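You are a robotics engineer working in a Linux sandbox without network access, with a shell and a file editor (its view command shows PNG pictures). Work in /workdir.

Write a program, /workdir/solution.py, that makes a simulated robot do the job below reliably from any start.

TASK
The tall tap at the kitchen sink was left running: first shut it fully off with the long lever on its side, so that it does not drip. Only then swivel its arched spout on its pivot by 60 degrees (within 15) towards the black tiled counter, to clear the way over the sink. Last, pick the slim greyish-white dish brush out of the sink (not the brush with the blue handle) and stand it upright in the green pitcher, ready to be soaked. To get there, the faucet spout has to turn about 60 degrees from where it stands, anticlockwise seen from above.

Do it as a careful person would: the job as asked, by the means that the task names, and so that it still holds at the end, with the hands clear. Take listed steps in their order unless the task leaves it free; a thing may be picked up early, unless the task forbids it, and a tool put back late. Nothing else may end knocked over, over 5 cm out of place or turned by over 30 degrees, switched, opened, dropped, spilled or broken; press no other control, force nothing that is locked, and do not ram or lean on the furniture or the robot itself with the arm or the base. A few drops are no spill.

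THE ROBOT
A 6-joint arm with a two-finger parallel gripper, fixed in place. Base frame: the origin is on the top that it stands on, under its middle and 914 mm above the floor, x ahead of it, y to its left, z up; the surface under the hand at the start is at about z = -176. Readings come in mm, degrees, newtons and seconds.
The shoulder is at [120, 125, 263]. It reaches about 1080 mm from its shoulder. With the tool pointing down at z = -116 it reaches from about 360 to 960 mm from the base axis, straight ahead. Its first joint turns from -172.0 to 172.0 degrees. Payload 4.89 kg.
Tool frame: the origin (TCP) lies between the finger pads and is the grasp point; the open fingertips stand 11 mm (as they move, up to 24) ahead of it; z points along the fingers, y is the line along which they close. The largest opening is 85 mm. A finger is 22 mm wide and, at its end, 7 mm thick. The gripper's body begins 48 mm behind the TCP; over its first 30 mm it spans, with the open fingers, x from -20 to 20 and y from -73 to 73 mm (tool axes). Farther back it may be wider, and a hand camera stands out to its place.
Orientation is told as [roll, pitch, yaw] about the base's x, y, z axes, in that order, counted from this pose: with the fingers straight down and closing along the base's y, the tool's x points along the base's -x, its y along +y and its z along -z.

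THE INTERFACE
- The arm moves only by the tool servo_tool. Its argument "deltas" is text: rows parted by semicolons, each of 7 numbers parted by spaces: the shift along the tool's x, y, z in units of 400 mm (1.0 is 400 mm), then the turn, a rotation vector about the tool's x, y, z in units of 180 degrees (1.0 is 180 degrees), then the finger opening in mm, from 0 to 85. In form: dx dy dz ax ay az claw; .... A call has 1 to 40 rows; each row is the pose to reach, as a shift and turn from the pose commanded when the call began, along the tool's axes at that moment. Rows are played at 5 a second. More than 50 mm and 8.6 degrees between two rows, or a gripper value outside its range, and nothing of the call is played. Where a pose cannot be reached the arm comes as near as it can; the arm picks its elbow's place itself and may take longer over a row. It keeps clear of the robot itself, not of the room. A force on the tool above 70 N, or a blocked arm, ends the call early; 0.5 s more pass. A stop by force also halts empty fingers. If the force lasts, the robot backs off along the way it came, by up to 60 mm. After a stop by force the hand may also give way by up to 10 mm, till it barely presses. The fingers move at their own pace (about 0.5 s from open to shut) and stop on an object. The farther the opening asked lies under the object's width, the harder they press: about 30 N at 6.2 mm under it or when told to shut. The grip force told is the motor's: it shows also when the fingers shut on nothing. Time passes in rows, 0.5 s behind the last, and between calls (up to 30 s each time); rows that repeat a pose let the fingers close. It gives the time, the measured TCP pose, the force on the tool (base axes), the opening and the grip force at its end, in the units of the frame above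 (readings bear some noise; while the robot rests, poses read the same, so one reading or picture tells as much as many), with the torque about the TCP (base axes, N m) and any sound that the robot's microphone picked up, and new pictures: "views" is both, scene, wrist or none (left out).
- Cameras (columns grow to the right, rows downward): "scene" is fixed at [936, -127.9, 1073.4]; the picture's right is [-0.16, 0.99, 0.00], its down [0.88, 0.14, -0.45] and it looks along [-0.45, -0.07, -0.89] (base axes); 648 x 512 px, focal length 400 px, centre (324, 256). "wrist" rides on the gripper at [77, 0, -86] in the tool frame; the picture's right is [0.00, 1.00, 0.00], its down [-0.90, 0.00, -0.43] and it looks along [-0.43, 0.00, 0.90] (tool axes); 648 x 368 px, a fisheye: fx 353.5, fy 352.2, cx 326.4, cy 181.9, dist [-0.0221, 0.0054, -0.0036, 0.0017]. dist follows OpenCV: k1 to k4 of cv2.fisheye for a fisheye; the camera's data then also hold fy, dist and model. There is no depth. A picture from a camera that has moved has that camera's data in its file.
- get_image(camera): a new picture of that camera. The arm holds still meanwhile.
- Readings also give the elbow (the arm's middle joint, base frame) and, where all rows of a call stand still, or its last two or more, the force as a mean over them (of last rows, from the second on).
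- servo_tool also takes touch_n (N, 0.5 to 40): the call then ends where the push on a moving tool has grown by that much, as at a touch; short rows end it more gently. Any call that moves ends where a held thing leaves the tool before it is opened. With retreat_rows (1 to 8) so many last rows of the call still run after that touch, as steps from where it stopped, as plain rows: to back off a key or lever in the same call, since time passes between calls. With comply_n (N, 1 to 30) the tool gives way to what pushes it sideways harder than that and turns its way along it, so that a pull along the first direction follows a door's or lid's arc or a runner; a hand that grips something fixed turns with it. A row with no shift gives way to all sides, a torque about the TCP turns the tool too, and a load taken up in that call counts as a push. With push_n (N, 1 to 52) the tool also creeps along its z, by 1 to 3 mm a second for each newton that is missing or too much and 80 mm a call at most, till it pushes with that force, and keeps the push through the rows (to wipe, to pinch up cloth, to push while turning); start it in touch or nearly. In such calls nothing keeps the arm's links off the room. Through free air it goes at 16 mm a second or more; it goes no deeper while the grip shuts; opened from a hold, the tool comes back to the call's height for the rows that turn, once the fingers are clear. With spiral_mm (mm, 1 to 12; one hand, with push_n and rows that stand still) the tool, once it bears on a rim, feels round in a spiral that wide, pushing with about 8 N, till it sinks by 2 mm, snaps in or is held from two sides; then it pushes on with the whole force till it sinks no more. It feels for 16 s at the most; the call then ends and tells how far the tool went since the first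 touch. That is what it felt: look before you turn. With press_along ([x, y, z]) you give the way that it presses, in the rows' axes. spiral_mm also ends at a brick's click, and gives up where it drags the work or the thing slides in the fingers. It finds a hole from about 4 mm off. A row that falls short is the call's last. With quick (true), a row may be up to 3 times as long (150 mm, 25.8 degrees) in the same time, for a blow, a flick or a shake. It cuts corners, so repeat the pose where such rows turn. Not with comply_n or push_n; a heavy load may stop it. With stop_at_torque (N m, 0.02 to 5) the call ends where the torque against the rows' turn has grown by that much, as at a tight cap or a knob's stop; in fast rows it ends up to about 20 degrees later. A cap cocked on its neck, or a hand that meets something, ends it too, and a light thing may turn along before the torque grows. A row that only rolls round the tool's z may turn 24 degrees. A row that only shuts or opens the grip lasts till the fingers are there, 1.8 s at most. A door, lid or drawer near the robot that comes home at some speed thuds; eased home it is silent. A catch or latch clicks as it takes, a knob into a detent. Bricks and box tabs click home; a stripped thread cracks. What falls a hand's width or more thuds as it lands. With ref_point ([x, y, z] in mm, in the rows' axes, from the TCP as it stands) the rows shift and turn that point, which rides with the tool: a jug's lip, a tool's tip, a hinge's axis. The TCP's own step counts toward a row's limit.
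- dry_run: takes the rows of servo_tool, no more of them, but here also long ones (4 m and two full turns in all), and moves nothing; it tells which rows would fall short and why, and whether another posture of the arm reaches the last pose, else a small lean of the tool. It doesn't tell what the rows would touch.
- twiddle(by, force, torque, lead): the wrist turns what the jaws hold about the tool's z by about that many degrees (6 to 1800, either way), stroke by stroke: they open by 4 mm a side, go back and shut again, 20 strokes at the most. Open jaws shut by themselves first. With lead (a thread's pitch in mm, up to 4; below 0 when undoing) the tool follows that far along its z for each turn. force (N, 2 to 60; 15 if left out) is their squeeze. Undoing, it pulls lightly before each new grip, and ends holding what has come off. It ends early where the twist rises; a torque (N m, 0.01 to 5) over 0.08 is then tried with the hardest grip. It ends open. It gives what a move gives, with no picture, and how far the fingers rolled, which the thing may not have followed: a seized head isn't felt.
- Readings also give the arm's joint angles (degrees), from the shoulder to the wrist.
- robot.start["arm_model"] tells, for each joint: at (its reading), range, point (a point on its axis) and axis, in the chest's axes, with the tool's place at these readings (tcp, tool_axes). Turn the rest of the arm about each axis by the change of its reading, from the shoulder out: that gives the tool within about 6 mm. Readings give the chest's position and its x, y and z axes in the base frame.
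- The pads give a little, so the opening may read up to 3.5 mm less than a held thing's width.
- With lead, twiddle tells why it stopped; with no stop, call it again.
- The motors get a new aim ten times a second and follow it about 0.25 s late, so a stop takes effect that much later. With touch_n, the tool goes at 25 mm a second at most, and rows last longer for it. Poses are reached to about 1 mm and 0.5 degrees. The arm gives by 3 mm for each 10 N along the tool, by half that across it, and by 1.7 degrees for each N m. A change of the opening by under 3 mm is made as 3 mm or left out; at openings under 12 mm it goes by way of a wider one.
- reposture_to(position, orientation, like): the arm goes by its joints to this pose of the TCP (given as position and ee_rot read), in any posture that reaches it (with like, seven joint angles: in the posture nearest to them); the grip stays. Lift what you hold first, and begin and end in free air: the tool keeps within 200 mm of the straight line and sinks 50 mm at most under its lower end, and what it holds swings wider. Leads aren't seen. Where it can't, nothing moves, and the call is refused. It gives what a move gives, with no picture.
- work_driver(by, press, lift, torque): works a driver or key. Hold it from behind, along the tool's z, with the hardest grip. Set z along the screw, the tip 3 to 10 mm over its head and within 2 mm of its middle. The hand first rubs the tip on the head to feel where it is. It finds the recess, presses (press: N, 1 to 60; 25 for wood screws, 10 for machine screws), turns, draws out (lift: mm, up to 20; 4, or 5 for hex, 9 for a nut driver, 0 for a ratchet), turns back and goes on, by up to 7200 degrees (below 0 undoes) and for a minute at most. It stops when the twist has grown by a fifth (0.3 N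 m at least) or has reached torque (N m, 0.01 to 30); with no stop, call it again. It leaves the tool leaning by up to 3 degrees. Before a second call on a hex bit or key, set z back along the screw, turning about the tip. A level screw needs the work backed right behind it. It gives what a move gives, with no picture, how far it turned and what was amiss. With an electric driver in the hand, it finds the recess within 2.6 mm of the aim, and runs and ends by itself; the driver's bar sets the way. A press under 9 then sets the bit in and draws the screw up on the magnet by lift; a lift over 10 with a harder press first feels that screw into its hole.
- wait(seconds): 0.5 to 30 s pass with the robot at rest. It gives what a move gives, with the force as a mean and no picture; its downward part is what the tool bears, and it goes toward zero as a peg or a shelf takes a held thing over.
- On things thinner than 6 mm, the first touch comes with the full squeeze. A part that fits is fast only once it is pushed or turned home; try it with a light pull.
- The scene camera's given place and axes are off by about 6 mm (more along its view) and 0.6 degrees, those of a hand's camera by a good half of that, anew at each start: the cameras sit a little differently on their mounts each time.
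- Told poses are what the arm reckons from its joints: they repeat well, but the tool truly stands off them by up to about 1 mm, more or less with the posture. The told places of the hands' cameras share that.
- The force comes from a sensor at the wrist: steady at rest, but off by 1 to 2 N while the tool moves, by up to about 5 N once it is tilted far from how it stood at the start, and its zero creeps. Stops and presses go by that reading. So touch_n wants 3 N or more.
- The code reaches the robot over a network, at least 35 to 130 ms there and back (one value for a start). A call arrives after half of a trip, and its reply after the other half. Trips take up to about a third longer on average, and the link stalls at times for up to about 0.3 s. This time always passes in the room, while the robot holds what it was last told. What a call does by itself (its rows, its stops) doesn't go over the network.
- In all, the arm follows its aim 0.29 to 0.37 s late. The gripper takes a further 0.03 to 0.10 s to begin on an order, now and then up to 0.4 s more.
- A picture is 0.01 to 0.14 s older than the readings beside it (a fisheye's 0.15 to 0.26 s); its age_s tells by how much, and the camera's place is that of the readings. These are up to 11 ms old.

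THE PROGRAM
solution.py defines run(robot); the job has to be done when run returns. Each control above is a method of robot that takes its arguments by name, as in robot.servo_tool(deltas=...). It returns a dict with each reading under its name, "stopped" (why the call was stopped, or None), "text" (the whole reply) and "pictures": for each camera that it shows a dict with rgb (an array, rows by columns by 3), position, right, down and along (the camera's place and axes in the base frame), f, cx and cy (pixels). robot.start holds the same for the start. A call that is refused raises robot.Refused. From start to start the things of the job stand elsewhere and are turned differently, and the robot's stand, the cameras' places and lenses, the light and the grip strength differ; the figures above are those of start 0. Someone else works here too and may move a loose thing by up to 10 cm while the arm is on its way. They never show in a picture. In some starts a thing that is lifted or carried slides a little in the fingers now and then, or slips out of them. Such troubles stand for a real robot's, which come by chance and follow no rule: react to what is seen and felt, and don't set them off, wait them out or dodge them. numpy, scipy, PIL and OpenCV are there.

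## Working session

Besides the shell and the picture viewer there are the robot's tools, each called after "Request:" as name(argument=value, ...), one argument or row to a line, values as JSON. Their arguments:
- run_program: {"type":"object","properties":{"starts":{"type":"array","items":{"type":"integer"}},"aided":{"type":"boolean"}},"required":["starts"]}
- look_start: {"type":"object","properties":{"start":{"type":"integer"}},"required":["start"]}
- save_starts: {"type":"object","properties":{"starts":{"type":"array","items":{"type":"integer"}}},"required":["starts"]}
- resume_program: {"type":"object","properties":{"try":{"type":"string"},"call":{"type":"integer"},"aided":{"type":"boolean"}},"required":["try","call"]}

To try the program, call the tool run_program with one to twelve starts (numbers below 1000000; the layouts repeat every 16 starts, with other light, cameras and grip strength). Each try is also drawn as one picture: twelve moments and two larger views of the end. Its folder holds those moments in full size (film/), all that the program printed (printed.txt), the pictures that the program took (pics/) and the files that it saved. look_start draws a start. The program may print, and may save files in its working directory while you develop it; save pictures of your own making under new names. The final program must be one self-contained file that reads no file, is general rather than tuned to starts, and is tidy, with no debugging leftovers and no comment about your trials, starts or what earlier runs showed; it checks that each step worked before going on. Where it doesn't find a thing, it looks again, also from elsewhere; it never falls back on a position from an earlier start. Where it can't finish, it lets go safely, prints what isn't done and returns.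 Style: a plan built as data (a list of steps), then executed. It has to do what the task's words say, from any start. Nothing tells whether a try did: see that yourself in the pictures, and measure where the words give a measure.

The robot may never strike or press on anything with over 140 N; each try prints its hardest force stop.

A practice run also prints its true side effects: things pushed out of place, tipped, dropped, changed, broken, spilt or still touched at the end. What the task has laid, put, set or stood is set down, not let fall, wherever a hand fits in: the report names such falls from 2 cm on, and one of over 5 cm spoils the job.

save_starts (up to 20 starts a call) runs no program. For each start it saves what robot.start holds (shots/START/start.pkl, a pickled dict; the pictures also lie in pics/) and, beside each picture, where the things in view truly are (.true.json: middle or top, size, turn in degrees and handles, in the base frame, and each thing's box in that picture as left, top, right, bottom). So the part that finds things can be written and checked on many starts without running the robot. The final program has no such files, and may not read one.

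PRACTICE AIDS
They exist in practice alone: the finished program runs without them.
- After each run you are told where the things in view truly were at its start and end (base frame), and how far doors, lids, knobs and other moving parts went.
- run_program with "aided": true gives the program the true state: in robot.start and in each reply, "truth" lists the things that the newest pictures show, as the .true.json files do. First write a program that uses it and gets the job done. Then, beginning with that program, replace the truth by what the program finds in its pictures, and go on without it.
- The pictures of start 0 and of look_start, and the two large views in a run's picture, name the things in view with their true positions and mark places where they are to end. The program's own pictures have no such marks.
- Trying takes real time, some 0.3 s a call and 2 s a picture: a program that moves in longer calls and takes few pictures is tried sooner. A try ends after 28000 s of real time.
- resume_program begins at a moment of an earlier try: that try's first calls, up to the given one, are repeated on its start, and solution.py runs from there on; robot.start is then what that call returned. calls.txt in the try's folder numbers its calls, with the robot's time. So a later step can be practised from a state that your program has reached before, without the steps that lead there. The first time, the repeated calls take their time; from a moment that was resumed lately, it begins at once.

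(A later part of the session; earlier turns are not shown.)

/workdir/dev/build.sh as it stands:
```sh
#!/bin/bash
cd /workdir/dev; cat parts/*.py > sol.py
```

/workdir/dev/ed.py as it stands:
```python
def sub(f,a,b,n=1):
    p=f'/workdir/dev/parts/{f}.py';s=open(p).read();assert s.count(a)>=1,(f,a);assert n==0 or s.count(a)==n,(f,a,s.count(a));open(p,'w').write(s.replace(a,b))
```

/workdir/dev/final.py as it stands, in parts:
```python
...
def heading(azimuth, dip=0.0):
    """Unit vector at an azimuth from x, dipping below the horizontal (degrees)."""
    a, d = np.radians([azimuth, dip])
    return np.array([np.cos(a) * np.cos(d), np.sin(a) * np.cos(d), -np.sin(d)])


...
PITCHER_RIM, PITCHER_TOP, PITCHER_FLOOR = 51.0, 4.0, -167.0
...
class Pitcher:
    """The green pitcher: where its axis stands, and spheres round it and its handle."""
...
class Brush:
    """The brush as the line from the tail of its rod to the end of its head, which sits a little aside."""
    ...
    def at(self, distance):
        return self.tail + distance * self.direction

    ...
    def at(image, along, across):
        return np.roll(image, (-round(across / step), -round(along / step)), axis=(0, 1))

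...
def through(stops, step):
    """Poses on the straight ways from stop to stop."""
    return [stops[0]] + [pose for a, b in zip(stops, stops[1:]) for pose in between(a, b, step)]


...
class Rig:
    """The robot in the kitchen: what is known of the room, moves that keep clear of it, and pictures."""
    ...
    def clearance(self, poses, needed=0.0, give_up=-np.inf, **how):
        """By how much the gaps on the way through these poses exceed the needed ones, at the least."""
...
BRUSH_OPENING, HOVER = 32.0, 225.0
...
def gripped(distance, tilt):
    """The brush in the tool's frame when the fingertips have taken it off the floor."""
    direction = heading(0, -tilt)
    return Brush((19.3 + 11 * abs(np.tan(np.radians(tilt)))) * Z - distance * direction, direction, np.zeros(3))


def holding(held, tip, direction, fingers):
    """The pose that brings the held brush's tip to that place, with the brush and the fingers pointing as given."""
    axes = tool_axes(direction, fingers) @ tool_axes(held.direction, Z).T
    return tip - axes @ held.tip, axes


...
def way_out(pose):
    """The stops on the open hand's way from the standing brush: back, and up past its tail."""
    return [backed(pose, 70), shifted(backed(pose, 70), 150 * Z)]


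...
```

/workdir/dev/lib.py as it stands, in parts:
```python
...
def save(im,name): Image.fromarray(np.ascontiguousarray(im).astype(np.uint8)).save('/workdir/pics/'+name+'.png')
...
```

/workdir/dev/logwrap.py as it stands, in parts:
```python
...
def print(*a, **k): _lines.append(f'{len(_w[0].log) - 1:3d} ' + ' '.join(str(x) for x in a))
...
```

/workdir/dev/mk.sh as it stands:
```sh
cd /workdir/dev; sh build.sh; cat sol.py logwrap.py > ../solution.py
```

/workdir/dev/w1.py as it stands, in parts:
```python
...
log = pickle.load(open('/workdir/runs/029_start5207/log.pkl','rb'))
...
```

```bash
cd /workdir/dev && python - <<'E'
from ed import sub
sub('70_brush', "    options = [(azimuth, slant) for slant in (8, 12, 16) for azimuth in (-15, 0, -30, 15, -45, 30, -60, 45, -75)]",
 "    options = [(azimuth, slant) for slant in (8, 12, 16, 20) for azimuth in (-15, 0, -30, 15, -45, 30, -60, 45, -75)]")
E
sh build.sh; python fin.py; cp final.py ../solution.py; diff final_028.py ../solution.py; md5sum ../solution.py
```

```text
lines 1411 long []
once []
[]
1297c1297
<     options = [(azimuth, slant) for slant in (8, 12, 16) for azimuth in (-15, 0, -30, 15, -45, 30, -60, 45, -75)]
---
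>     options = [(azimuth, slant) for slant in (8, 12, 16, 20) for azimuth in (-15, 0, -30, 15, -45, 30, -60, 45, -75)]
962b803d5c7125c4b992d6d054826643  ../solution.py
```

Request:
run_program(
  starts=[6412,6413,6414,6415,6416,6417,6418,6419,6420,6421,6422,6423],
)

```text
start 6412: the program ran to its end; ended at 139 s after 85 calls; force stops 0; side effects: none; picture: runs/030_start6412/film.png
truly, at the start (base frame, mm): faucet lever middle [517.0, -396.0, 82.0], turned to 45.0 degrees (shut 0.0, open 45.0); faucet spout middle [610.0, -276.0, 315.0], turned to 0.0 degrees (shut 0.0, open 60.0); dish brush middle [692.0, -190.0, -166.0], turned -90.0 degrees; stoneware pitcher middle [884.0, -69.0, -85.0], turned 152.0 degrees
truly, at the end (base frame, mm): faucet lever middle [517.0, -390.0, 84.0], turned to 0.0 degrees (shut 0.0, open 45.0); faucet spout middle [514.0, -329.0, 315.0], turned to 57.8 degrees (shut 0.0, open 60.0); dish brush middle [932.0, -86.0, -38.0], turned -15.0 degrees; stoneware pitcher middle [884.0, -69.0, -85.0], turned 152.0 degrees; soap dispenser pump middle [885.0, -400.0, 168.0], slid to -0.0 (shut 0.0, open 13.0); soap dispenser middle [875.0, -400.0, 78.0], turned 180.0 degrees; soap tray middle [830.0, -400.0, 14.0], turned -90.0 degrees
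truly, parts that move: faucet lever turns from 0 (shut) to 45 (open) degrees: 45 at the start, -0 to 45 on the way, 0 at the end; faucet spout turns from 0 (shut) to 60 (open) degrees: 0 at the start, 0 to 57.8 on the way, 57.8 at the end; drinking water lever turns from 0 (shut) to 60 (open) degrees: 0 at the start, 0 to 0 on the way, 0 at the end; soap dispenser pump slides from 0 (shut) to 13 (open) mm: -0 at the start, -0 to -0 on the way, -0 at the end; sink window right sash turns from 0 (shut) to 40 (open) degrees: 0 at the start, 0 to 0 on the way, 0 at the end; left tip-out tray turns from 0 (shut) to 40 (open) degrees: -0 at the start, -0 to -0 on the way, -0 at the end; right tip-out tray turns from 0 (shut) to 40 (open) degrees: -0 at the start, -0 to -0 on the way, -0 at the end
done: find the sink and its tap
done: shut the tap with its lever
done: swivel the spout by 60 degrees
done: find the brush and the pitcher
done: make room for the hand at the brush's tail
done: pick up the brush
done: set the brush down in the pitcher
done: leave the brush standing in the pitcher

start 6413: the program ran to its end; ended at 147 s after 86 calls; force stops 0; side effects: none; picture: runs/030_start6413/film.png
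truly, at the start (base frame, mm): faucet lever middle [517.0, -396.0, 82.0], turned to 45.0 degrees (shut 0.0, open 45.0); faucet spout middle [610.0, -276.0, 315.0], turned to 0.0 degrees (shut 0.0, open 60.0); dish brush middle [692.0, -190.0, -166.0], turned -90.0 degrees; stoneware pitcher middle [888.0, -177.0, -85.0], turned -126.0 degrees; jade plant middle [301.0, -495.0, 492.0], turned -90.0 degrees; sink window right crank middle [110.0, -555.0, 355.0], turned to 0.0 degrees (shut 0.0, open 720.0); sink window right sash middle [292.0, -618.0, 718.0], turned to 0.0 degrees (shut 0.0, open 40.0)
truly, at the end (base frame, mm): faucet lever middle [517.0, -390.0, 84.0], turned to 0.0 degrees (shut 0.0, open 45.0); faucet spout middle [513.0, -330.0, 315.0], turned to 58.0 degrees (shut 0.0, open 60.0); dish brush middle [888.0, -152.0, -35.0], turned -29.0 degrees; stoneware pitcher middle [888.0, -177.0, -85.0], turned -126.0 degrees; soap dispenser pump middle [885.0, -400.0, 168.0], slid to -0.0 (shut 0.0, open 13.0); soap dispenser middle [875.0, -400.0, 78.0], turned 180.0 degrees; soap tray middle [830.0, -400.0, 14.0], turned -90.0 degrees; mint plant middle [681.0, -500.0, 412.0], turned -90.0 degrees; pothos cutting middle [941.0, -476.0, 426.0], turned -90.0 degrees; sink stopper middle [1005.0, -400.0, 19.0], turned -90.0 degrees
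truly, parts that move: faucet lever turns from 0 (shut) to 45 (open) degrees: 45 at the start, -0 to 45 on the way, 0 at the end; faucet spout turns from 0 (shut) to 60 (open) degrees: 0 at the start, 0 to 58 on the way, 58 at the end; sink window right crank turns from 0 (shut) to 720 (open) degrees: 0 at the start, 0 to 0 on the way, 0 at the end; sink window right sash turns from 0 (shut) to 40 (open) degrees: 0 at the start, 0 to 0 on the way, 0 at the end; drinking water lever turns from 0 (shut) to 60 (open) degrees: 0 at the start, 0 to 0 on the way, 0 at the end; soap dispenser pump slides from 0 (shut) to 13 (open) mm: -0 at the start, -0 to -0 on the way, -0 at the end; sink window left crank turns from 0 (shut) to 720 (open) degrees: 0 at the start, 0 to 0 on the way, 0 at the end
done: find the sink and its tap
done: shut the tap with its lever
done: swivel the spout by 60 degrees
done: find the brush and the pitcher
done: make room for the hand at the brush's tail
done: pick up the brush
done: set the brush down in the pitcher
done: leave the brush standing in the pitcher

start 6414: the program ran to its end; ended at 146 s after 87 calls; force stops 0; side effects: none; picture: runs/030_start6414/film.png
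truly, at the start (base frame, mm): faucet lever middle [517.0, -396.0, 82.0], turned to 45.0 degrees (shut 0.0, open 45.0); faucet spout middle [610.0, -276.0, 315.0], turned to 0.0 degrees (shut 0.0, open 60.0); dish brush middle [692.0, -190.0, -166.0], turned -90.0 degrees; stoneware pitcher middle [861.0, -163.0, -85.0], turned 90.0 degrees
truly, at the end (base frame, mm): faucet lever middle [517.0, -390.0, 84.0], turned to 0.0 degrees (shut 0.0, open 45.0); faucet spout middle [513.0, -330.0, 315.0], turned to 57.9 degrees (shut 0.0, open 60.0); dish brush middle [860.0, -187.0, -35.0], turned -30.0 degrees; stoneware pitcher middle [861.0, -163.0, -85.0], turned 90.0 degrees; soap dispenser pump middle [885.0, -400.0, 168.0], slid to -0.0 (shut 0.0, open 13.0); soap dispenser middle [875.0, -400.0, 78.0], turned 180.0 degrees; soap tray middle [830.0, -400.0, 14.0], turned -90.0 degrees; mint plant middle [681.0, -500.0, 412.0], turned -90.0 degrees; pothos cutting middle [941.0, -476.0, 426.0], turned -90.0 degrees; sink stopper middle [1005.0, -400.0, 19.0], turned -90.0 degrees
truly, parts that move: faucet lever turns from 0 (shut) to 45 (open) degrees: 45 at the start, -0 to 45 on the way, 0 at the end; faucet spout turns from 0 (shut) to 60 (open) degrees: 0 at the start, 0 to 57.9 on the way, 57.9 at the end; drinking water lever turns from 0 (shut) to 60 (open) degrees: 0 at the start, 0 to 0 on the way, 0 at the end; soap dispenser pump slides from 0 (shut) to 13 (open) mm: -0 at the start, -0 to -0 on the way, -0 at the end; sink window right sash turns from 0 (shut) to 40 (open) degrees: 0 at the start, 0 to 0 on the way, 0 at the end; sink window left crank turns from 0 (shut) to 720 (open) degrees: 0 at the start, 0 to 0 on the way, 0 at the end
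done: find the sink and its tap
done: shut the tap with its lever
done: swivel the spout by 60 degrees
done: find the brush and the pitcher
done: make room for the hand at the brush's tail
done: pick up the brush
done: set the brush down in the pitcher
done: leave the brush standing in the pitcher

start 6415: the program ran to its end; ended at 143 s after 86 calls; force stops 0; side effects: none; picture: runs/030_start6415/film.png
truly, at the start (base frame, mm): faucet lever middle [517.0, -396.0, 82.0], turned to 45.0 degrees (shut 0.0, open 45.0); faucet spout middle [610.0, -276.0, 315.0], turned to 0.0 degrees (shut 0.0, open 60.0); dish brush middle [692.0, -190.0, -166.0], turned -90.0 degrees; stoneware pitcher middle [880.0, -68.0, -85.0], turned -167.0 degrees; jade plant middle [301.0, -495.0, 492.0], turned -90.0 degrees; sink window right sash middle [292.0, -618.0, 718.0], turned to 0.0 degrees (shut 0.0, open 40.0); sink window right crank middle [110.0, -555.0, 355.0], turned to 0.0 degrees (shut 0.0, open 720.0)
truly, at the end (base frame, mm): faucet lever middle [517.0, -390.0, 84.0], turned to 0.0 degrees (shut 0.0, open 45.0); faucet spout middle [513.0, -330.0, 315.0], turned to 58.1 degrees (shut 0.0, open 60.0); dish brush middle [896.0, -63.0, -35.0], turned 0.0 degrees; stoneware pitcher middle [880.0, -68.0, -85.0], turned -167.0 degrees; soap dispenser pump middle [885.0, -400.0, 168.0], slid to -0.0 (shut 0.0, open 13.0); soap dispenser middle [875.0, -400.0, 78.0], turned 180.0 degrees
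truly, parts that move: faucet lever turns from 0 (shut) to 45 (open) degrees: 45 at the start, -0 to 45 on the way, 0 at the end; faucet spout turns from 0 (shut) to 60 (open) degrees: 0 at the start, 0 to 58.1 on the way, 58.1 at the end; sink window right sash turns from 0 (shut) to 40 (open) degrees: 0 at the start, 0 to 0 on the way, 0 at the end; sink window right crank turns from 0 (shut) to 720 (open) degrees: 0 at the start, 0 to 0 on the way, 0 at the end; drinking water lever turns from 0 (shut) to 60 (open) degrees: 0 at the start, 0 to 0 on the way, 0 at the end; soap dispenser pump slides from 0 (shut) to 13 (open) mm: -0 at the start, -0 to -0 on the way, -0 at the end
done: find the sink and its tap
done: shut the tap with its lever
done: swivel the spout by 60 degrees
done: find the brush and the pitcher
done: make room for the hand at the brush's tail
done: pick up the brush
done: set the brush down in the pitcher
done: leave the brush standing in the pitcher

start 6416: the program ran to its end; ended at 137 s after 84 calls; force stops 0; side effects: none; picture: runs/030_start6416/film.png
truly, at the start (base frame, mm): faucet lever middle [517.0, -396.0, 82.0], turned to 45.0 degrees (shut 0.0, open 45.0); faucet spout middle [610.0, -276.0, 315.0], turned to 0.0 degrees (shut 0.0, open 60.0); dish brush middle [692.0, -190.0, -166.0], turned -90.0 degrees; stoneware pitcher middle [848.0, -89.0, -85.0], turned -159.0 degrees; jade plant middle [301.0, -495.0, 492.0], turned -90.0 degrees; mint plant middle [681.0, -500.0, 412.0], turned -90.0 degrees; sink window right sash middle [292.0, -618.0, 718.0], turned to 0.0 degrees (shut 0.0, open 40.0); sink window right crank middle [110.0, -555.0, 355.0], turned to 0.0 degrees (shut 0.0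, open 720.0)
truly, at the end (base frame, mm): faucet lever middle [517.0, -390.0, 84.0], turned to 0.0 degrees (shut 0.0, open 45.0); faucet spout middle [513.0, -330.0, 315.0], turned to 58.0 degrees (shut 0.0, open 60.0); dish brush middle [896.0, -88.0, -38.0], turned -14.0 degrees; stoneware pitcher middle [848.0, -89.0, -85.0], turned -159.0 degrees; soap dispenser pump middle [885.0, -400.0, 168.0], slid to -0.0 (shut 0.0, open 13.0); soap dispenser middle [875.0, -400.0, 78.0], turned 180.0 degrees; soap tray middle [830.0, -400.0, 14.0], turned -90.0 degrees
truly, parts that move: faucet lever turns from 0 (shut) to 45 (open) degrees: 45 at the start, -0 to 45 on the way, 0 at the end; faucet spout turns from 0 (shut) to 60 (open) degrees: 0 at the start, 0 to 58 on the way, 58 at the end; sink window right sash turns from 0 (shut) to 40 (open) degrees: 0 at the start, 0 to 0 on the way, 0 at the end; sink window right crank turns from 0 (shut) to 720 (open) degrees: 0 at the start, 0 to 0 on the way, 0 at the end; drinking water lever turns from 0 (shut) to 60 (open) degrees: 0 at the start, 0 to 0 on the way, 0 at the end; soap dispenser pump slides from 0 (shut) to 13 (open) mm: -0 at the start, -0 to -0 on the way, -0 at the end; right tip-out tray turns from 0 (shut) to 40 (open) degrees: -0 at the start, -0 to -0 on the way, -0 at the end
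done: find the sink and its tap
done: shut the tap with its lever
done: swivel the spout by 60 degrees
done: find the brush and the pitcher
done: make room for the hand at the brush's tail
done: pick up the brush
done: set the brush down in the pitcher
done: leave the brush standing in the pitcher

start 6417: the program ran to its end; ended at 140 s after 87 calls; force stops 0; side effects: none; picture: runs/030_start6417/film.png
truly, at the start (base frame, mm): faucet lever middle [517.0, -396.0, 82.0], turned to 45.0 degrees (shut 0.0, open 45.0); faucet spout middle [610.0, -276.0, 315.0], turned to 0.0 degrees (shut 0.0, open 60.0); dish brush middle [692.0, -190.0, -166.0], turned -90.0 degrees; stoneware pitcher middle [846.0, -184.0, -85.0], turned -41.0 degrees; jade plant middle [301.0, -495.0, 492.0], turned -90.0 degrees
truly, at the end (base frame, mm): faucet lever middle [517.0, -390.0, 84.0], turned to 0.0 degrees (shut 0.0, open 45.0); faucet spout middle [513.0, -329.0, 315.0], turned to 57.9 degrees (shut 0.0, open 60.0); dish brush middle [819.0, -162.0, -35.0], turned -30.0 degrees; stoneware pitcher middle [846.0, -184.0, -85.0], turned -41.0 degrees; soap dispenser pump middle [885.0, -400.0, 168.0], slid to -0.0 (shut 0.0, open 13.0); soap dispenser middle [875.0, -400.0, 78.0], turned 180.0 degrees; soap tray middle [830.0, -400.0, 14.0], turned -90.0 degrees; mint plant middle [681.0, -500.0, 412.0], turned -90.0 degrees; pothos cutting middle [941.0, -475.0, 426.0], turned -90.0 degrees
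truly, parts that move: faucet lever turns from 0 (shut) to 45 (open) degrees: 45 at the start, -0 to 45 on the way, 0 at the end; faucet spout turns from 0 (shut) to 60 (open) degrees: 0 at the start, 0 to 57.9 on the way, 57.9 at the end; drinking water lever turns from 0 (shut) to 60 (open) degrees: 0 at the start, 0 to 0 on the way, 0 at the end; soap dispenser pump slides from 0 (shut) to 13 (open) mm: -0 at the start, -0 to -0 on the way, -0 at the end; sink window right sash turns from 0 (shut) to 40 (open) degrees: 0 at the start, 0 to 0 on the way, 0 at the end; sink window left crank turns from 0 (shut) to 720 (open) degrees: 0 at the start, 0 to 0 on the way, 0 at the end
done: find the sink and its tap
done: shut the tap with its lever
done: swivel the spout by 60 degrees
done: find the brush and the pitcher
done: make room for the hand at the brush's tail
done: pick up the brush
done: set the brush down in the pitcher
done: leave the brush standing in the pitcher

start 6418: the program ran to its end; ended at 148 s after 84 calls; force stops 0; side effects: none; picture: runs/030_start6418/film.png
truly, at the start (base frame, mm): faucet lever middle [517.0, -396.0, 82.0], turned to 45.0 degrees (shut 0.0, open 45.0); faucet spout middle [610.0, -276.0, 315.0], turned to 0.0 degrees (shut 0.0, open 60.0); dish brush middle [692.0, -190.0, -166.0], turned -90.0 degrees; stoneware pitcher middle [823.0, -160.0, -85.0], turned -72.0 degrees; jade plant middle [301.0, -495.0, 492.0], turned -90.0 degrees; mint plant middle [681.0, -500.0, 412.0], turned -90.0 degrees; sink window right sash middle [292.0, -618.0, 718.0], turned to 0.0 degrees (shut 0.0, open 40.0)
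truly, at the end (base frame, mm): faucet lever middle [517.0, -390.0, 84.0], turned to 0.0 degrees (shut 0.0, open 45.0); faucet spout middle [514.0, -329.0, 315.0], turned to 57.6 degrees (shut 0.0, open 60.0); dish brush middle [839.0, -151.0, -40.0], turned -30.0 degrees; stoneware pitcher middle [823.0, -160.0, -85.0], turned -72.0 degrees; soap dispenser pump middle [885.0, -400.0, 168.0], slid to -0.0 (shut 0.0, open 13.0); soap dispenser middle [875.0, -400.0, 78.0], turned 180.0 degrees; soap tray middle [830.0, -400.0, 14.0], turned -90.0 degrees; mint plant middle [681.0, -500.0, 412.0], turned -90.0 degrees
truly, parts that move: faucet lever turns from 0 (shut) to 45 (open) degrees: 45 at the start, -0 to 45 on the way, 0 at the end; faucet spout turns from 0 (shut) to 60 (open) degrees: 0 at the start, -0.1 to 57.6 on the way, 57.6 at the end; sink window right sash turns from 0 (shut) to 40 (open) degrees: 0 at the start, 0 to 0 on the way, 0 at the end; drinking water lever turns from 0 (shut) to 60 (open) degrees: 0 at the start, 0 to 0 on the way, 0 at the end; soap dispenser pump slides from 0 (shut) to 13 (open) mm: -0 at the start, -0 to -0 on the way, -0 at the end
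done: find the sink and its tap
done: shut the tap with its lever
done: swivel the spout by 60 degrees
done: find the brush and the pitcher
done: make room for the hand at the brush's tail
done: pick up the brush
done: set the brush down in the pitcher
done: leave the brush standing in the pitcher

start 6419: the program ran to its end; ended at 144 s after 91 calls; force stops 0; side effects: none; picture: runs/030_start6419/film.png
truly, at the start (base frame, mm): faucet lever middle [517.0, -396.0, 82.0], turned to 45.0 degrees (shut 0.0, open 45.0); faucet spout middle [610.0, -276.0, 315.0], turned to 0.0 degrees (shut 0.0, open 60.0); dish brush middle [692.0, -190.0, -166.0], turned -90.0 degrees; stoneware pitcher middle [849.0, -150.0, -85.0], turned 51.0 degrees; jade plant middle [301.0, -495.0, 492.0], turned -90.0 degrees; sink window right sash middle [292.0, -618.0, 718.0], turned to 0.0 degrees (shut 0.0, open 40.0); sink window right crank middle [110.0, -555.0, 355.0], turned to 0.0 degrees (shut 0.0, open 720.0)
truly, at the end (base frame, mm): faucet lever middle [517.0, -390.0, 84.0], turned to 0.0 degrees (shut 0.0, open 45.0); faucet spout middle [514.0, -329.0, 315.0], turned to 57.9 degrees (shut 0.0, open 60.0); dish brush middle [856.0, -181.0, -39.0], turned -30.0 degrees; stoneware pitcher middle [849.0, -150.0, -85.0], turned 51.0 degrees; soap dispenser pump middle [885.0, -400.0, 168.0], slid to -0.0 (shut 0.0, open 13.0); soap dispenser middle [875.0, -400.0, 78.0], turned 180.0 degrees; soap tray middle [830.0, -400.0, 14.0], turned -90.0 degrees; mint plant middle [681.0, -500.0, 412.0], turned -90.0 degrees
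truly, parts that move: faucet lever turns from 0 (shut) to 45 (open) degrees: 45 at the start, -0 to 45 on the way, 0 at the end; faucet spout turns from 0 (shut) to 60 (open) degrees: 0 at the start, 0 to 57.9 on the way, 57.9 at the end; sink window right sash turns from 0 (shut) to 40 (open) degrees: 0 at the start, 0 to 0 on the way, 0 at the end; sink window right crank turns from 0 (shut) to 720 (open) degrees: 0 at the start, 0 to 0 on the way, 0 at the end; drinking water lever turns from 0 (shut) to 60 (open) degrees: 0 at the start, 0 to 0 on the way, 0 at the end; soap dispenser pump slides from 0 (shut) to 13 (open) mm: -0 at the start, -0 to -0 on the way, -0 at the end; sink window left crank turns from 0 (shut) to 720 (open) degrees: 0 at the start, 0 to 0 on the way, 0 at the end
done: find the sink and its tap
done: shut the tap with its lever
done: swivel the spout by 60 degrees
done: find the brush and the pitcher
done: make room for the hand at the brush's tail
done: pick up the brush
done: set the brush down in the pitcher
done: leave the brush standing in the pitcher

start 6420: the program ran to its end; ended at 140 s after 86 calls; force stops 0; side effects: none; picture: runs/030_start6420/film.png
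truly, at the start (base frame, mm): faucet lever middle [517.0, -396.0, 82.0], turned to 45.0 degrees (shut 0.0, open 45.0); faucet spout middle [610.0, -276.0, 315.0], turned to 0.0 degrees (shut 0.0, open 60.0); dish brush middle [692.0, -190.0, -166.0], turned -90.0 degrees; stoneware pitcher middle [935.0, -148.0, -85.0], turned -58.0 degrees; jade plant middle [301.0, -495.0, 492.0], turned -90.0 degrees; sink window right sash middle [292.0, -618.0, 718.0], turned to 0.0 degrees (shut 0.0, open 40.0); sink window right crank middle [110.0, -555.0, 355.0], turned to 0.0 degrees (shut 0.0, open 720.0); mint plant middle [681.0, -500.0, 412.0], turned -90.0 degrees
truly, at the end (base frame, mm): faucet lever middle [517.0, -390.0, 84.0], turned to 0.0 degrees (shut 0.0, open 45.0); faucet spout middle [514.0, -329.0, 315.0], turned to 57.9 degrees (shut 0.0, open 60.0); dish brush middle [949.0, -136.0, -39.0], turned -15.0 degrees; stoneware pitcher middle [935.0, -148.0, -85.0], turned -58.0 degrees; soap dispenser pump middle [885.0, -400.0, 168.0], slid to -0.0 (shut 0.0, open 13.0); soap dispenser middle [875.0, -400.0, 78.0], turned 180.0 degrees; soap tray middle [830.0, -400.0, 14.0], turned -90.0 degrees; pothos cutting middle [941.0, -475.0, 426.0], turned -90.0 degrees; sink stopper middle [1005.0, -400.0, 19.0], turned -90.0 degrees; mint plant middle [681.0, -500.0, 412.0], turned -90.0 degrees
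truly, parts that move: faucet lever turns from 0 (shut) to 45 (open) degrees: 45 at the start, -0 to 45 on the way, 0 at the end; faucet spout turns from 0 (shut) to 60 (open) degrees: 0 at the start, 0 to 57.9 on the way, 57.9 at the end; sink window right sash turns from 0 (shut) to 40 (open) degrees: 0 at the start, 0 to 0 on the way, 0 at the end; sink window right crank turns from 0 (shut) to 720 (open) degrees: 0 at the start, 0 to 0 on the way, 0 at the end; drinking water lever turns from 0 (shut) to 60 (open) degrees: 0 at the start, 0 to 0 on the way, 0 at the end; soap dispenser pump slides from 0 (shut) to 13 (open) mm: -0 at the start, -0 to -0 on the way, -0 at the end; left tip-out tray turns from 0 (shut) to 40 (open) degrees: -0 at the start, -0 to -0 on the way, -0 at the end; sink window left crank turns from 0 (shut) to 720 (open) degrees: 0 at the start, 0 to 0 on the way, 0 at the end
done: find the sink and its tap
done: shut the tap with its lever
done: swivel the spout by 60 degrees
done: find the brush and the pitcher
done: make room for the hand at the brush's tail
done: pick up the brush
done: set the brush down in the pitcher
done: leave the brush standing in the pitcher

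start 6421: the program ran to its end; ended at 138 s after 82 calls; force stops 0; side effects: none; picture: runs/030_start6421/film.png
truly, at the start (base frame, mm): faucet lever middle [85.0, -646.0, 82.0], turned to 45.0 degrees (shut 0.0, open 45.0); faucet spout middle [236.0, -626.0, 315.0], turned to 0.0 degrees (shut 0.0, open 60.0); dish brush middle [355.0, -624.0, -166.0], turned -135.0 degrees; stoneware pitcher middle [519.0, -777.0, -85.0], turned 171.0 degrees
truly, at the end (base frame, mm): faucet lever middle [90.0, -641.0, 84.0], turned to 0.0 degrees (shut 0.0, open 45.0); faucet spout middle [129.0, -596.0, 315.0], turned to 58.7 degrees (shut 0.0, open 60.0); dish brush middle [531.0, -768.0, -35.0], turned -60.0 degrees; stoneware pitcher middle [519.0, -777.0, -85.0], turned 171.0 degrees; soap dispenser pump middle [343.0, -908.0, 168.0], slid to -0.0 (shut 0.0, open 13.0); soap dispenser middle [336.0, -901.0, 78.0], turned 135.0 degrees; soap tray middle [304.0, -870.0, 14.0], turned -135.0 degrees; pothos cutting middle [330.0, -1002.0, 426.0], turned -135.0 degrees; sink stopper middle [428.0, -993.0, 19.0], turned -135.0 degrees; mint plant middle [128.0, -835.0, 412.0], turned -135.0 degrees; bottle brush middle [540.0, -1107.0, 123.0], turned -94.0 degrees
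truly, parts that move: faucet lever turns from 0 (shut) to 45 (open) degrees: 45 at the start, -0 to 45 on the way, 0 at the end; faucet spout turns from 0 (shut) to 60 (open) degrees: 0 at the start, 0 to 58.7 on the way, 58.7 at the end; drinking water lever turns from 0 (shut) to 60 (open) degrees: 0 at the start, 0 to 0 on the way, 0 at the end; soap dispenser pump slides from 0 (shut) to 13 (open) mm: -0 at the start, -0 to -0 on the way, -0 at the end; left tip-out tray turns from 0 (shut) to 40 (open) degrees: -0 at the start, -0 to -0 on the way, -0 at the end; right tip-out tray turns from 0 (shut) to 40 (open) degrees: -0 at the start, -0 to -0 on the way, -0 at the end; sink window left crank turns from 0 (shut) to 720 (open) degrees: 0 at the start, 0 to 0 on the way, 0 at the end
done: find the sink and its tap
done: shut the tap with its lever
done: swivel the spout by 60 degrees
done: find the brush and the pitcher
done: make room for the hand at the brush's tail
done: pick up the brush
done: set the brush down in the pitcher
done: leave the brush standing in the pitcher

start 6422: the program ran to its end; ended at 148 s after 89 calls; force stops 0; side effects: none; picture: runs/030_start6422/film.png
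truly, at the start (base frame, mm): faucet lever middle [85.0, -575.0, 82.0], turned to 45.0 degrees (shut 0.0, open 45.0); faucet spout middle [236.0, -556.0, 315.0], turned to 0.0 degrees (shut 0.0, open 60.0); dish brush middle [355.0, -553.0, -166.0], turned -135.0 degrees; stoneware pitcher middle [472.0, -716.0, -85.0], turned -10.0 degrees
truly, at the end (base frame, mm): faucet lever middle [90.0, -570.0, 84.0], turned to 0.0 degrees (shut 0.0, open 45.0); faucet spout middle [129.0, -526.0, 315.0], turned to 58.6 degrees (shut 0.0, open 60.0); dish brush middle [460.0, -739.0, -39.0], turned -75.0 degrees; stoneware pitcher middle [472.0, -716.0, -85.0], turned -10.0 degrees; soap dispenser pump middle [343.0, -838.0, 168.0], slid to -0.0 (shut 0.0, open 13.0); soap dispenser middle [336.0, -831.0, 78.0], turned 135.0 degrees; soap tray middle [304.0, -799.0, 14.0], turned -135.0 degrees; mint plant middle [128.0, -765.0, 412.0], turned -135.0 degrees; pothos cutting middle [330.0, -931.0, 426.0], turned -135.0 degrees; sink stopper middle [428.0, -923.0, 19.0], turned -135.0 degrees
truly, parts that move: faucet lever turns from 0 (shut) to 45 (open) degrees: 45 at the start, -0 to 45 on the way, 0 at the end; faucet spout turns from 0 (shut) to 60 (open) degrees: 0 at the start, 0 to 58.6 on the way, 58.6 at the end; drinking water lever turns from 0 (shut) to 60 (open) degrees: 0 at the start, 0 to 0 on the way, 0 at the end; soap dispenser pump slides from 0 (shut) to 13 (open) mm: -0 at the start, -0 to -0 on the way, -0 at the end; sink window right crank turns from 0 (shut) to 720 (open) degrees: 0 at the start, 0 to 0 on the way, 0 at the end; sink window left crank turns from 0 (shut) to 720 (open) degrees: 0 at the start, 0 to 0 on the way, 0 at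 the end
done: find the sink and its tap
done: shut the tap with its lever
done: swivel the spout by 60 degrees
done: find the brush and the pitcher
done: make room for the hand at the brush's tail
done: pick up the brush
done: set the brush down in the pitcher
done: leave the brush standing in the pitcher

start 6423: the program ran to its end; ended at 219 s after 122 calls; force stops 0; side effects: none; picture: runs/030_start6423/film.png
truly, at the start (base frame, mm): faucet lever middle [517.0, -396.0, 82.0], turned to 45.0 degrees (shut 0.0, open 45.0); faucet spout middle [610.0, -276.0, 315.0], turned to 0.0 degrees (shut 0.0, open 60.0); dish brush middle [692.0, -190.0, -166.0], turned -90.0 degrees; stoneware pitcher middle [828.0, -71.0, -85.0], turned 5.0 degrees; jade plant middle [301.0, -495.0, 492.0], turned -90.0 degrees; sink window right sash middle [292.0, -618.0, 718.0], turned to 0.0 degrees (shut 0.0, open 40.0); mint plant middle [681.0, -500.0, 412.0], turned -90.0 degrees; sink window right crank middle [110.0, -555.0, 355.0], turned to 0.0 degrees (shut 0.0, open 720.0)
truly, at the end (base frame, mm): faucet lever middle [517.0, -390.0, 84.0], turned to 0.0 degrees (shut 0.0, open 45.0); faucet spout middle [513.0, -330.0, 315.0], turned to 58.1 degrees (shut 0.0, open 60.0); dish brush middle [801.0, -71.0, -35.0], turned -15.0 degrees; stoneware pitcher middle [828.0, -71.0, -85.0], turned 5.0 degrees; soap dispenser pump middle [885.0, -400.0, 168.0], slid to -0.0 (shut 0.0, open 13.0); soap dispenser middle [875.0, -400.0, 78.0], turned 180.0 degrees
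truly, parts that move: faucet lever turns from 0 (shut) to 45 (open) degrees: 45 at the start, -0 to 45 on the way, 0 at the end; faucet spout turns from 0 (shut) to 60 (open) degrees: 0 at the start, -0.2 to 58.1 on the way, 58.1 at the end; sink window right sash turns from 0 (shut) to 40 (open) degrees: 0 at the start, 0 to 0 on the way, 0 at the end; sink window right crank turns from 0 (shut) to 720 (open) degrees: 0 at the start, 0 to 0 on the way, 0 at the end; drinking water lever turns from 0 (shut) to 60 (open) degrees: 0 at the start, 0 to 0 on the way, 0 at the end; soap dispenser pump slides from 0 (shut) to 13 (open) mm: -0 at the start, -0 to -0 on the way, -0 at the end
done: find the sink and its tap
done: shut the tap with its lever
done: swivel the spout by 60 degrees
done: find the brush and the pitcher
done: make room for the hand at the brush's tail
done: pick up the brush
done: set the brush down in the pitcher
done: leave the brush standing in the pitcher
```

```bash
cd /workdir && python - <<'E'
from PIL import Image; import glob
ds=sorted(glob.glob('runs/030_start*'))
print(Image.open(ds[0]+'/film.png').size)
W,H=486,276
M=Image.new('RGB',(W*4,H*3))
for i,d in enumerate(ds):
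    p=sorted(glob.glob(d+'/pics/*_wrist.png'))[-1]
    M.paste(Image.open(p).convert('RGB').resize((W,H)),(W*(i%4),H*(i//4)))
M.save('pics/end030.png')
E
grep -n "" runs/030_start6416/calls.txt | sed -n '30,60p' | cut -c1-60
```

```text
(1280, 1000)
30:30 49.0 s servo_tool
31:31 50.8 s servo_tool
32:32 56.5 s servo_tool
33:33 58.1 s servo_tool
34:34 59.7 s servo_tool
35:35 59.8 s dry_run
36:36 64.9 s servo_tool
37:37 65.9 s wait
38:38 66.0 s get_image
39:39 66.3 s dry_run
40:40 68.3 s servo_tool
41:41 69.4 s wait
42:42 69.5 s get_image
43:43 70.6 s dry_run
44:44 73.0 s servo_tool
45:45 74.1 s wait
46:46 74.1 s get_image
47:47 75.3 s dry_run
48:48 76.8 s servo_tool
49:49 77.8 s wait
50:50 77.8 s get_image
51:51 84.7 s servo_tool
52:52 85.8 s wait
53:53 85.8 s get_image
54:54 86.9 s servo_tool
55:55 90.6 s servo_tool
56:56 92.9 s servo_tool
57:57 94.0 s servo_tool
58:58 95.6 s servo_tool
59:59 97.5 s servo_tool
60:60 100.3 s servo_tool
```

View /workdir/pics/end030.png

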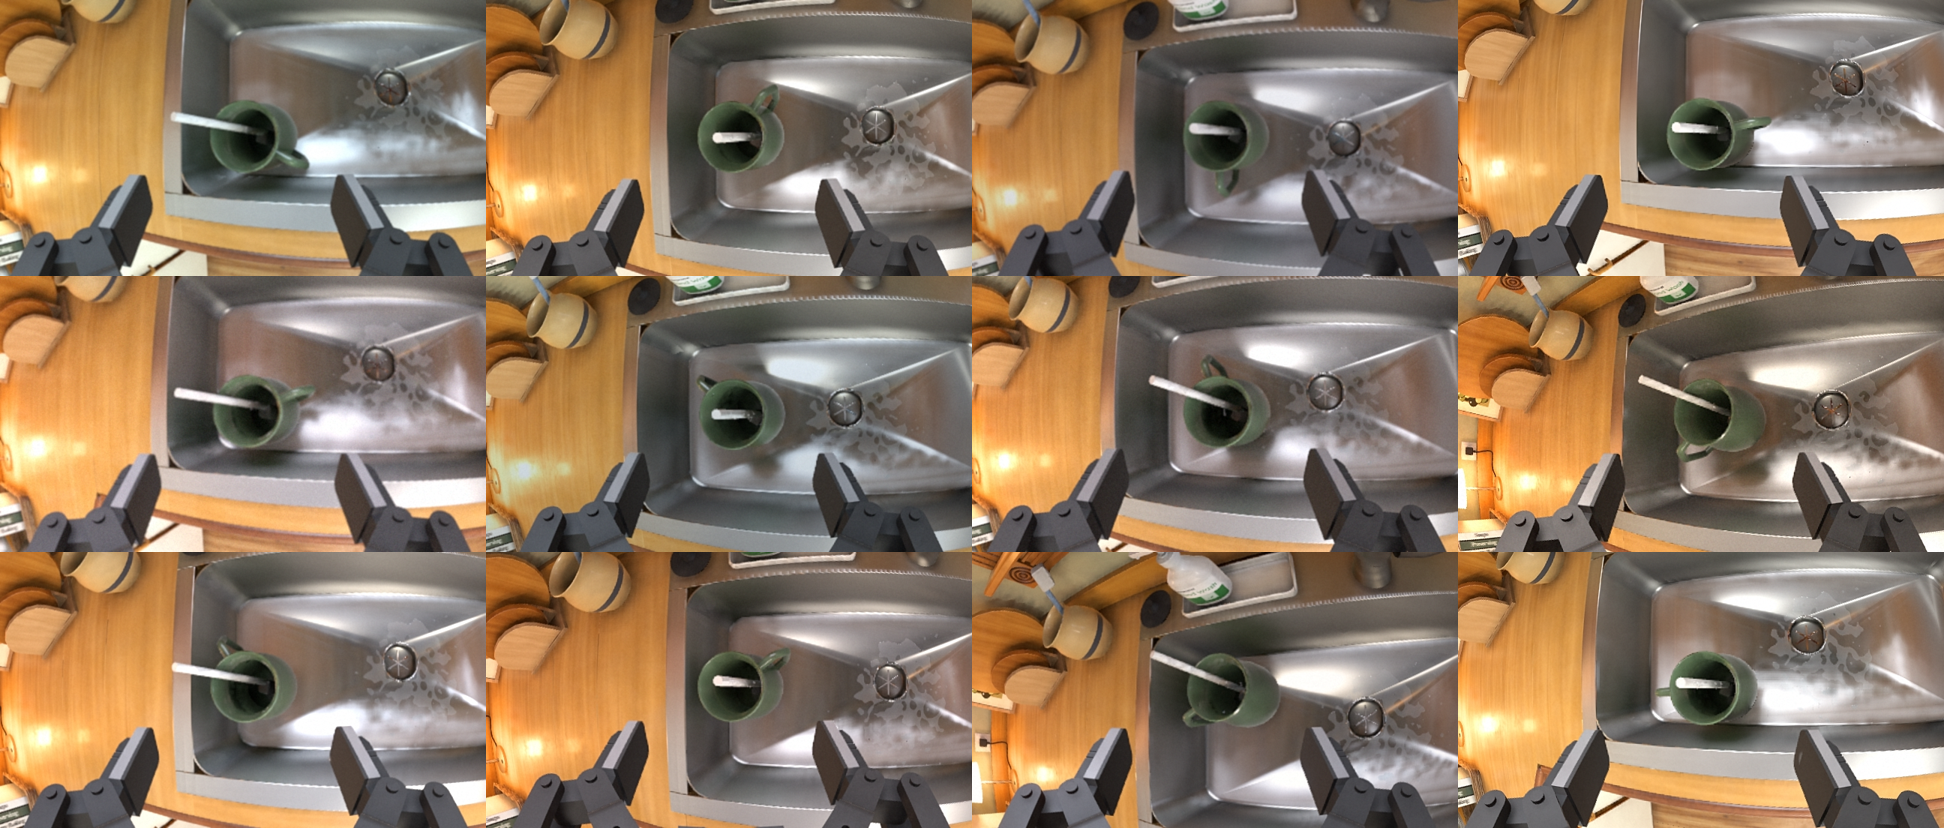

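View /workdir/runs/030_start6423/film.png

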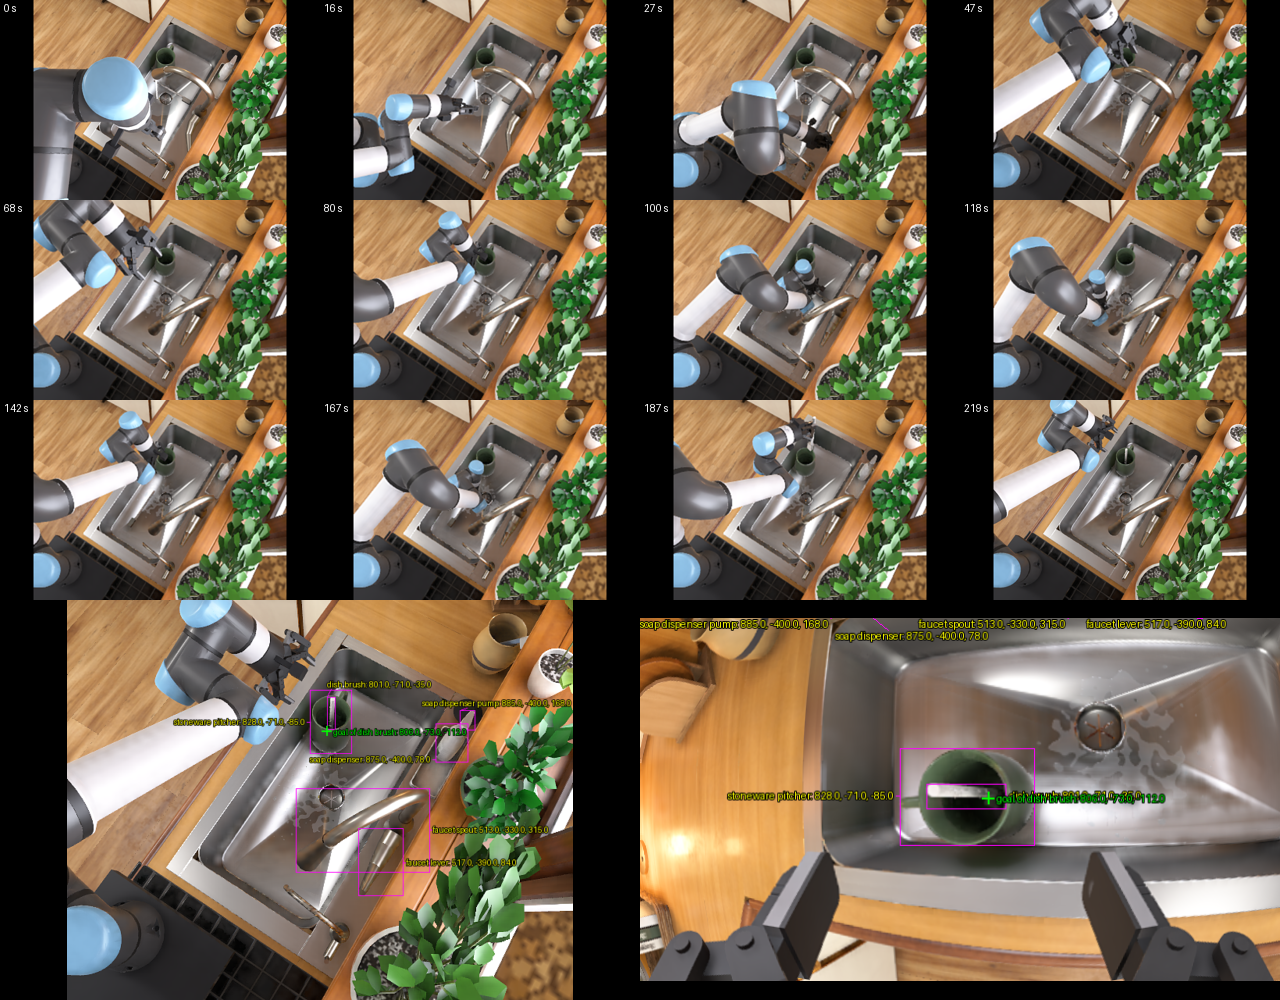

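```bash
cd /workdir/dev && cp final.py final_030.py && cat > w3.py <<'E'
from w1 import *
import types
sol.note=lambda *a:None
st=dict(log[0][2]); st['pictures']={}
rig=Rig(types.SimpleNamespace(start=st)); rig.kitchen=K; rig.opening=0
seats=[(4,14),(6,10),(8,4),(10,-2),(12,-8),(16,-20),(20,-32)]
print(seats)
def table(centre, turn, swings):
    rig.pitcher=Pitcher(np.array(centre,float),[turn-6,turn,turn+6])
    for sw in swings:
        h=gripped(45,15); d=heading(0,-sw); rig.held=Brush(h.at(45)-45*d,d,np.zeros(3))
        row=[]
        for slant,off in seats:
            best=[]
            for azimuth in (-15, 0, -30, 15, -45, 30, -60, 45, -75):
                ahead,c=heading(azimuth),rig.pitcher.centre
                tips=(c+55*Z,c-50*Z,c+PITCHER_FLOOR*Z+off*ahead)
                stops=[holding(rig.held,t,heading(azimuth,90+slant),ahead) for t in tips]
                w=through([*stops,*way_out(stops[-1])],40)
                a,b=rig.clearance(w,touching='pitcher'),rig.clearance(w)
                best.append((min(a-28,b-14),a,b))
            row.append('%4.0f/%3.0f'%max(best)[1:])
        print(centre,turn,'%2d'%sw,*row)
for c,t in (([198,317],0),([258,310],-159),([294,311],152),([240,200],90),([310,260],-58)):
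    table(c,t,(6,12,16,20,26,35))
E
python w3.py; grep -h " held " ../runs/023_*/notes.txt | awk '{print $4}' | tr '\n' ' '; echo; grep -h " seated " ../runs/02[0-3]_*/notes.txt | cut -c11-60 | tr '\n' ' '
```

```text
[(4, 14), (6, 10), (8, 4), (10, -2), (12, -8), (16, -20), (20, -32)]
[198, 317] 0  6  -50/-50  -40/-40  -31/-31   -7/ -7   -6/ -6    6/  6   20/ 20
[198, 317] 0 12   -9/ -9   -6/ -6    2/  2   10/ 10   18/ 18   34/ 34   46/ 30
[198, 317] 0 16    3/  3   12/ 12   20/ 20   29/ 29   37/ 37   48/ 35   52/ 30
[198, 317] 0 20   21/ 21   31/ 31   39/ 39   47/ 41   50/ 40   54/ 36   59/ 31
[198, 317] 0 26   47/ 43   51/ 44   54/ 43   57/ 42   60/ 40   65/ 36   48/ 32
[198, 317] 0 35   63/ 44   66/ 45   68/ 44   71/ 43   59/ 41   65/ 38   70/ 33
[258, 310] -159  6   12/ 12   15/ 14   16/ 16   18/ 18   20/ 20   25/ 25   30/ 30
[258, 310] -159 12   14/ 14   17/ 17   20/ 20   22/ 22   25/ 25   36/ 35   51/ 30
[258, 310] -159 16   17/ 17   20/ 20   23/ 23   31/ 31   40/ 39   54/ 35   58/ 30
[258, 310] -159 20   24/ 24   33/ 33   42/ 42   50/ 41   55/ 40   60/ 36   48/ 31
[258, 310] -159 26   52/ 43   56/ 44   59/ 43   62/ 42   65/ 40   70/ 36   48/ 32
[258, 310] -159 35   68/ 44   72/ 45   76/ 44   57/ 43   59/ 41   66/ 38   71/ 33
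[294, 311] 152  6   32/ 19   34/ 20   36/ 23   37/ 25   39/ 27   43/ 31   47/ 30
[294, 311] 152 12   34/ 31   37/ 32   39/ 35   41/ 37   43/ 39   48/ 35   53/ 30
[294, 311] 152 16   36/ 36   39/ 39   42/ 42   44/ 41   47/ 39   52/ 35   58/ 31
[294, 311] 152 20   39/ 39   42/ 42   45/ 42   50/ 41   55/ 40   57/ 36   64/ 31
[294, 311] 152 26   52/ 43   56/ 44   59/ 43   61/ 42   59/ 40   66/ 37   48/ 32
[294, 311] 152 35   67/ 44   61/ 45   65/ 44   69/ 43   73/ 41   71/ 38   71/ 33
[240, 200] 90  6    6/  6   10/ 10   15/ 15   21/ 21   29/ 29   46/ 32   51/ 29
[240, 200] 90 12   20/ 20   30/ 30   39/ 37   49/ 38   51/ 39   49/ 35   61/ 30
[240, 200] 90 16   39/ 39   50/ 42   51/ 42   51/ 41   51/ 39   66/ 35   83/ 31
[240, 200] 90 20   51/ 42   50/ 43   53/ 42   59/ 41   69/ 40   87/ 36   95/ 31
[240, 200] 90 26   62/ 43   73/ 44   82/ 43   89/ 42   94/ 40   99/ 37   89/ 32
[240, 200] 90 35   95/ 44  101/ 45  105/ 44  102/ 43   98/ 41   89/ 38   78/ 33
[310, 260] -58  6   18/ 18   20/ 20   24/ 24   29/ 29   35/ 30   47/ 31   53/ 29
[310, 260] -58 12   29/ 29   36/ 36   43/ 37   48/ 38   53/ 39   59/ 35   54/ 30
[310, 260] -58 16   43/ 41   49/ 42   54/ 42   60/ 41   63/ 39   59/ 35   48/ 31
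[310, 260] -58 20   54/ 42   61/ 43   67/ 42   66/ 41   64/ 40   62/ 36   55/ 31
[310, 260] -58 26   67/ 43   64/ 44   68/ 43   62/ 42   66/ 40   61/ 37   68/ 32
[310, 260] -58 35   72/ 44   72/ 45   65/ 44   70/ 43   74/ 41   52/ 38   69/ 33
[15.] [18.] [16.] [16.] ['stopped the ['stopped the [17.] [20.] [19.] [17.] [20.] [16.] ['stopped the ['stopped the [16.] [15.] [16.] [15.] [19.] [17.] [17.] [15.] [16.] [18.] [24.] [31.] [15.] [14.] 
 [-13.    3.2   1.3]  [-10.6   3.    1.5]  [-10.7   6.8   1.9]  [-20.    3.5   6. ]  [-21.1   1.3   8. ]  [-9.7  8.5  4. ]  [-12.9   6.8   2.1]  [-11.9   6.2   1.6]  [-25.2   7.8   1.8]  [-8.9  4.3  3. ]  [-14.9  10.8   3.1]  [-10.5   8.7   0.4]  [-8.8 -0.8  1. ]  [-13.5  -0.6   2.6]  [-16.4   4.4   0.8]  [-12.    2.4   2.2]  [-12.    3.    2.2]  [-11.2   6.6   1.5]  [-10.3   6.8   2.6]  [-12.   -0.9   1.7]  [-18.4   4.2   3.4]  [-11.    5.3   4.8]  [-16.6  10.    5.4]  [-10.5   5.6   1. ]  [-11.6   1.7   1.7]  [-10.5   2.3   4.6]  [-10.7   5.3   1.5]  [-17.    3.9   2.4] 
```

```bash
cd /workdir/dev && python - <<'E'
from ed import sub
sub('70_brush', '''    """Poses with the brush's head over the pitcher, within its mouth and on its floor."""''',
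'''    """Poses with the brush's head over the pitcher, within its mouth and on its floor.

    The brush slants as little as the arm allows, and its rod ends up close to the rim that it will lean on.
    """''')
sub('70_brush', '''        tips = (centre + 55 * Z, centre - 50 * Z, centre + PITCHER_FLOOR * Z - 1.6 * slant * ahead)
''','''        seat = PITCHER_FLOOR * Z + (ROD_AT_RIM - (PITCHER_TOP - PITCHER_FLOOR) * np.tan(np.radians(slant))) * ahead
        tips = (centre + 55 * Z, centre - 50 * Z, centre + seat)
''')
sub('70_brush', "for slant in (8, 12, 16, 20) for azimuth in (-15, 0, -30, 15, -45, 30, -60, 45, -75)]",
 "for slant in range(8, 21, 2) for azimuth in (-15, 0, -30, 15, -45, 30, -60, 45, -75)]")
sub('70_brush', "BRUSH_OPENING, HOVER = 32.0, 225.0\n", "BRUSH_OPENING, HOVER = 32.0, 225.0\nROD_AT_RIM = 26.0     # how far from the pitcher's axis the rod passes its mouth\n")
E
sh mk.sh; python fin.py; diff final_030.py final.py
```

```text
lines 1416 long []
once []
[]
1111a1112
> ROD_AT_RIM = 26.0     # how far from the pitcher's axis the rod passes its mouth
1286c1287,1290
<     """Poses with the brush's head over the pitcher, within its mouth and on its floor."""
---
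>     """Poses with the brush's head over the pitcher, within its mouth and on its floor.
> 
>     The brush slants as little as the arm allows, and its rod ends up close to the rim that it will lean on.
>     """
1290c1294,1295
<         tips = (centre + 55 * Z, centre - 50 * Z, centre + PITCHER_FLOOR * Z - 1.6 * slant * ahead)
---
>         seat = PITCHER_FLOOR * Z + (ROD_AT_RIM - (PITCHER_TOP - PITCHER_FLOOR) * np.tan(np.radians(slant))) * ahead
>         tips = (centre + 55 * Z, centre - 50 * Z, centre + seat)
1297c1302
<     options = [(azimuth, slant) for slant in (8, 12, 16, 20) for azimuth in (-15, 0, -30, 15, -45, 30, -60, 45, -75)]
---
>     options = [(azimuth, slant) for slant in range(8, 21, 2) for azimuth in (-15, 0, -30, 15, -45, 30, -60, 45, -75)]
```

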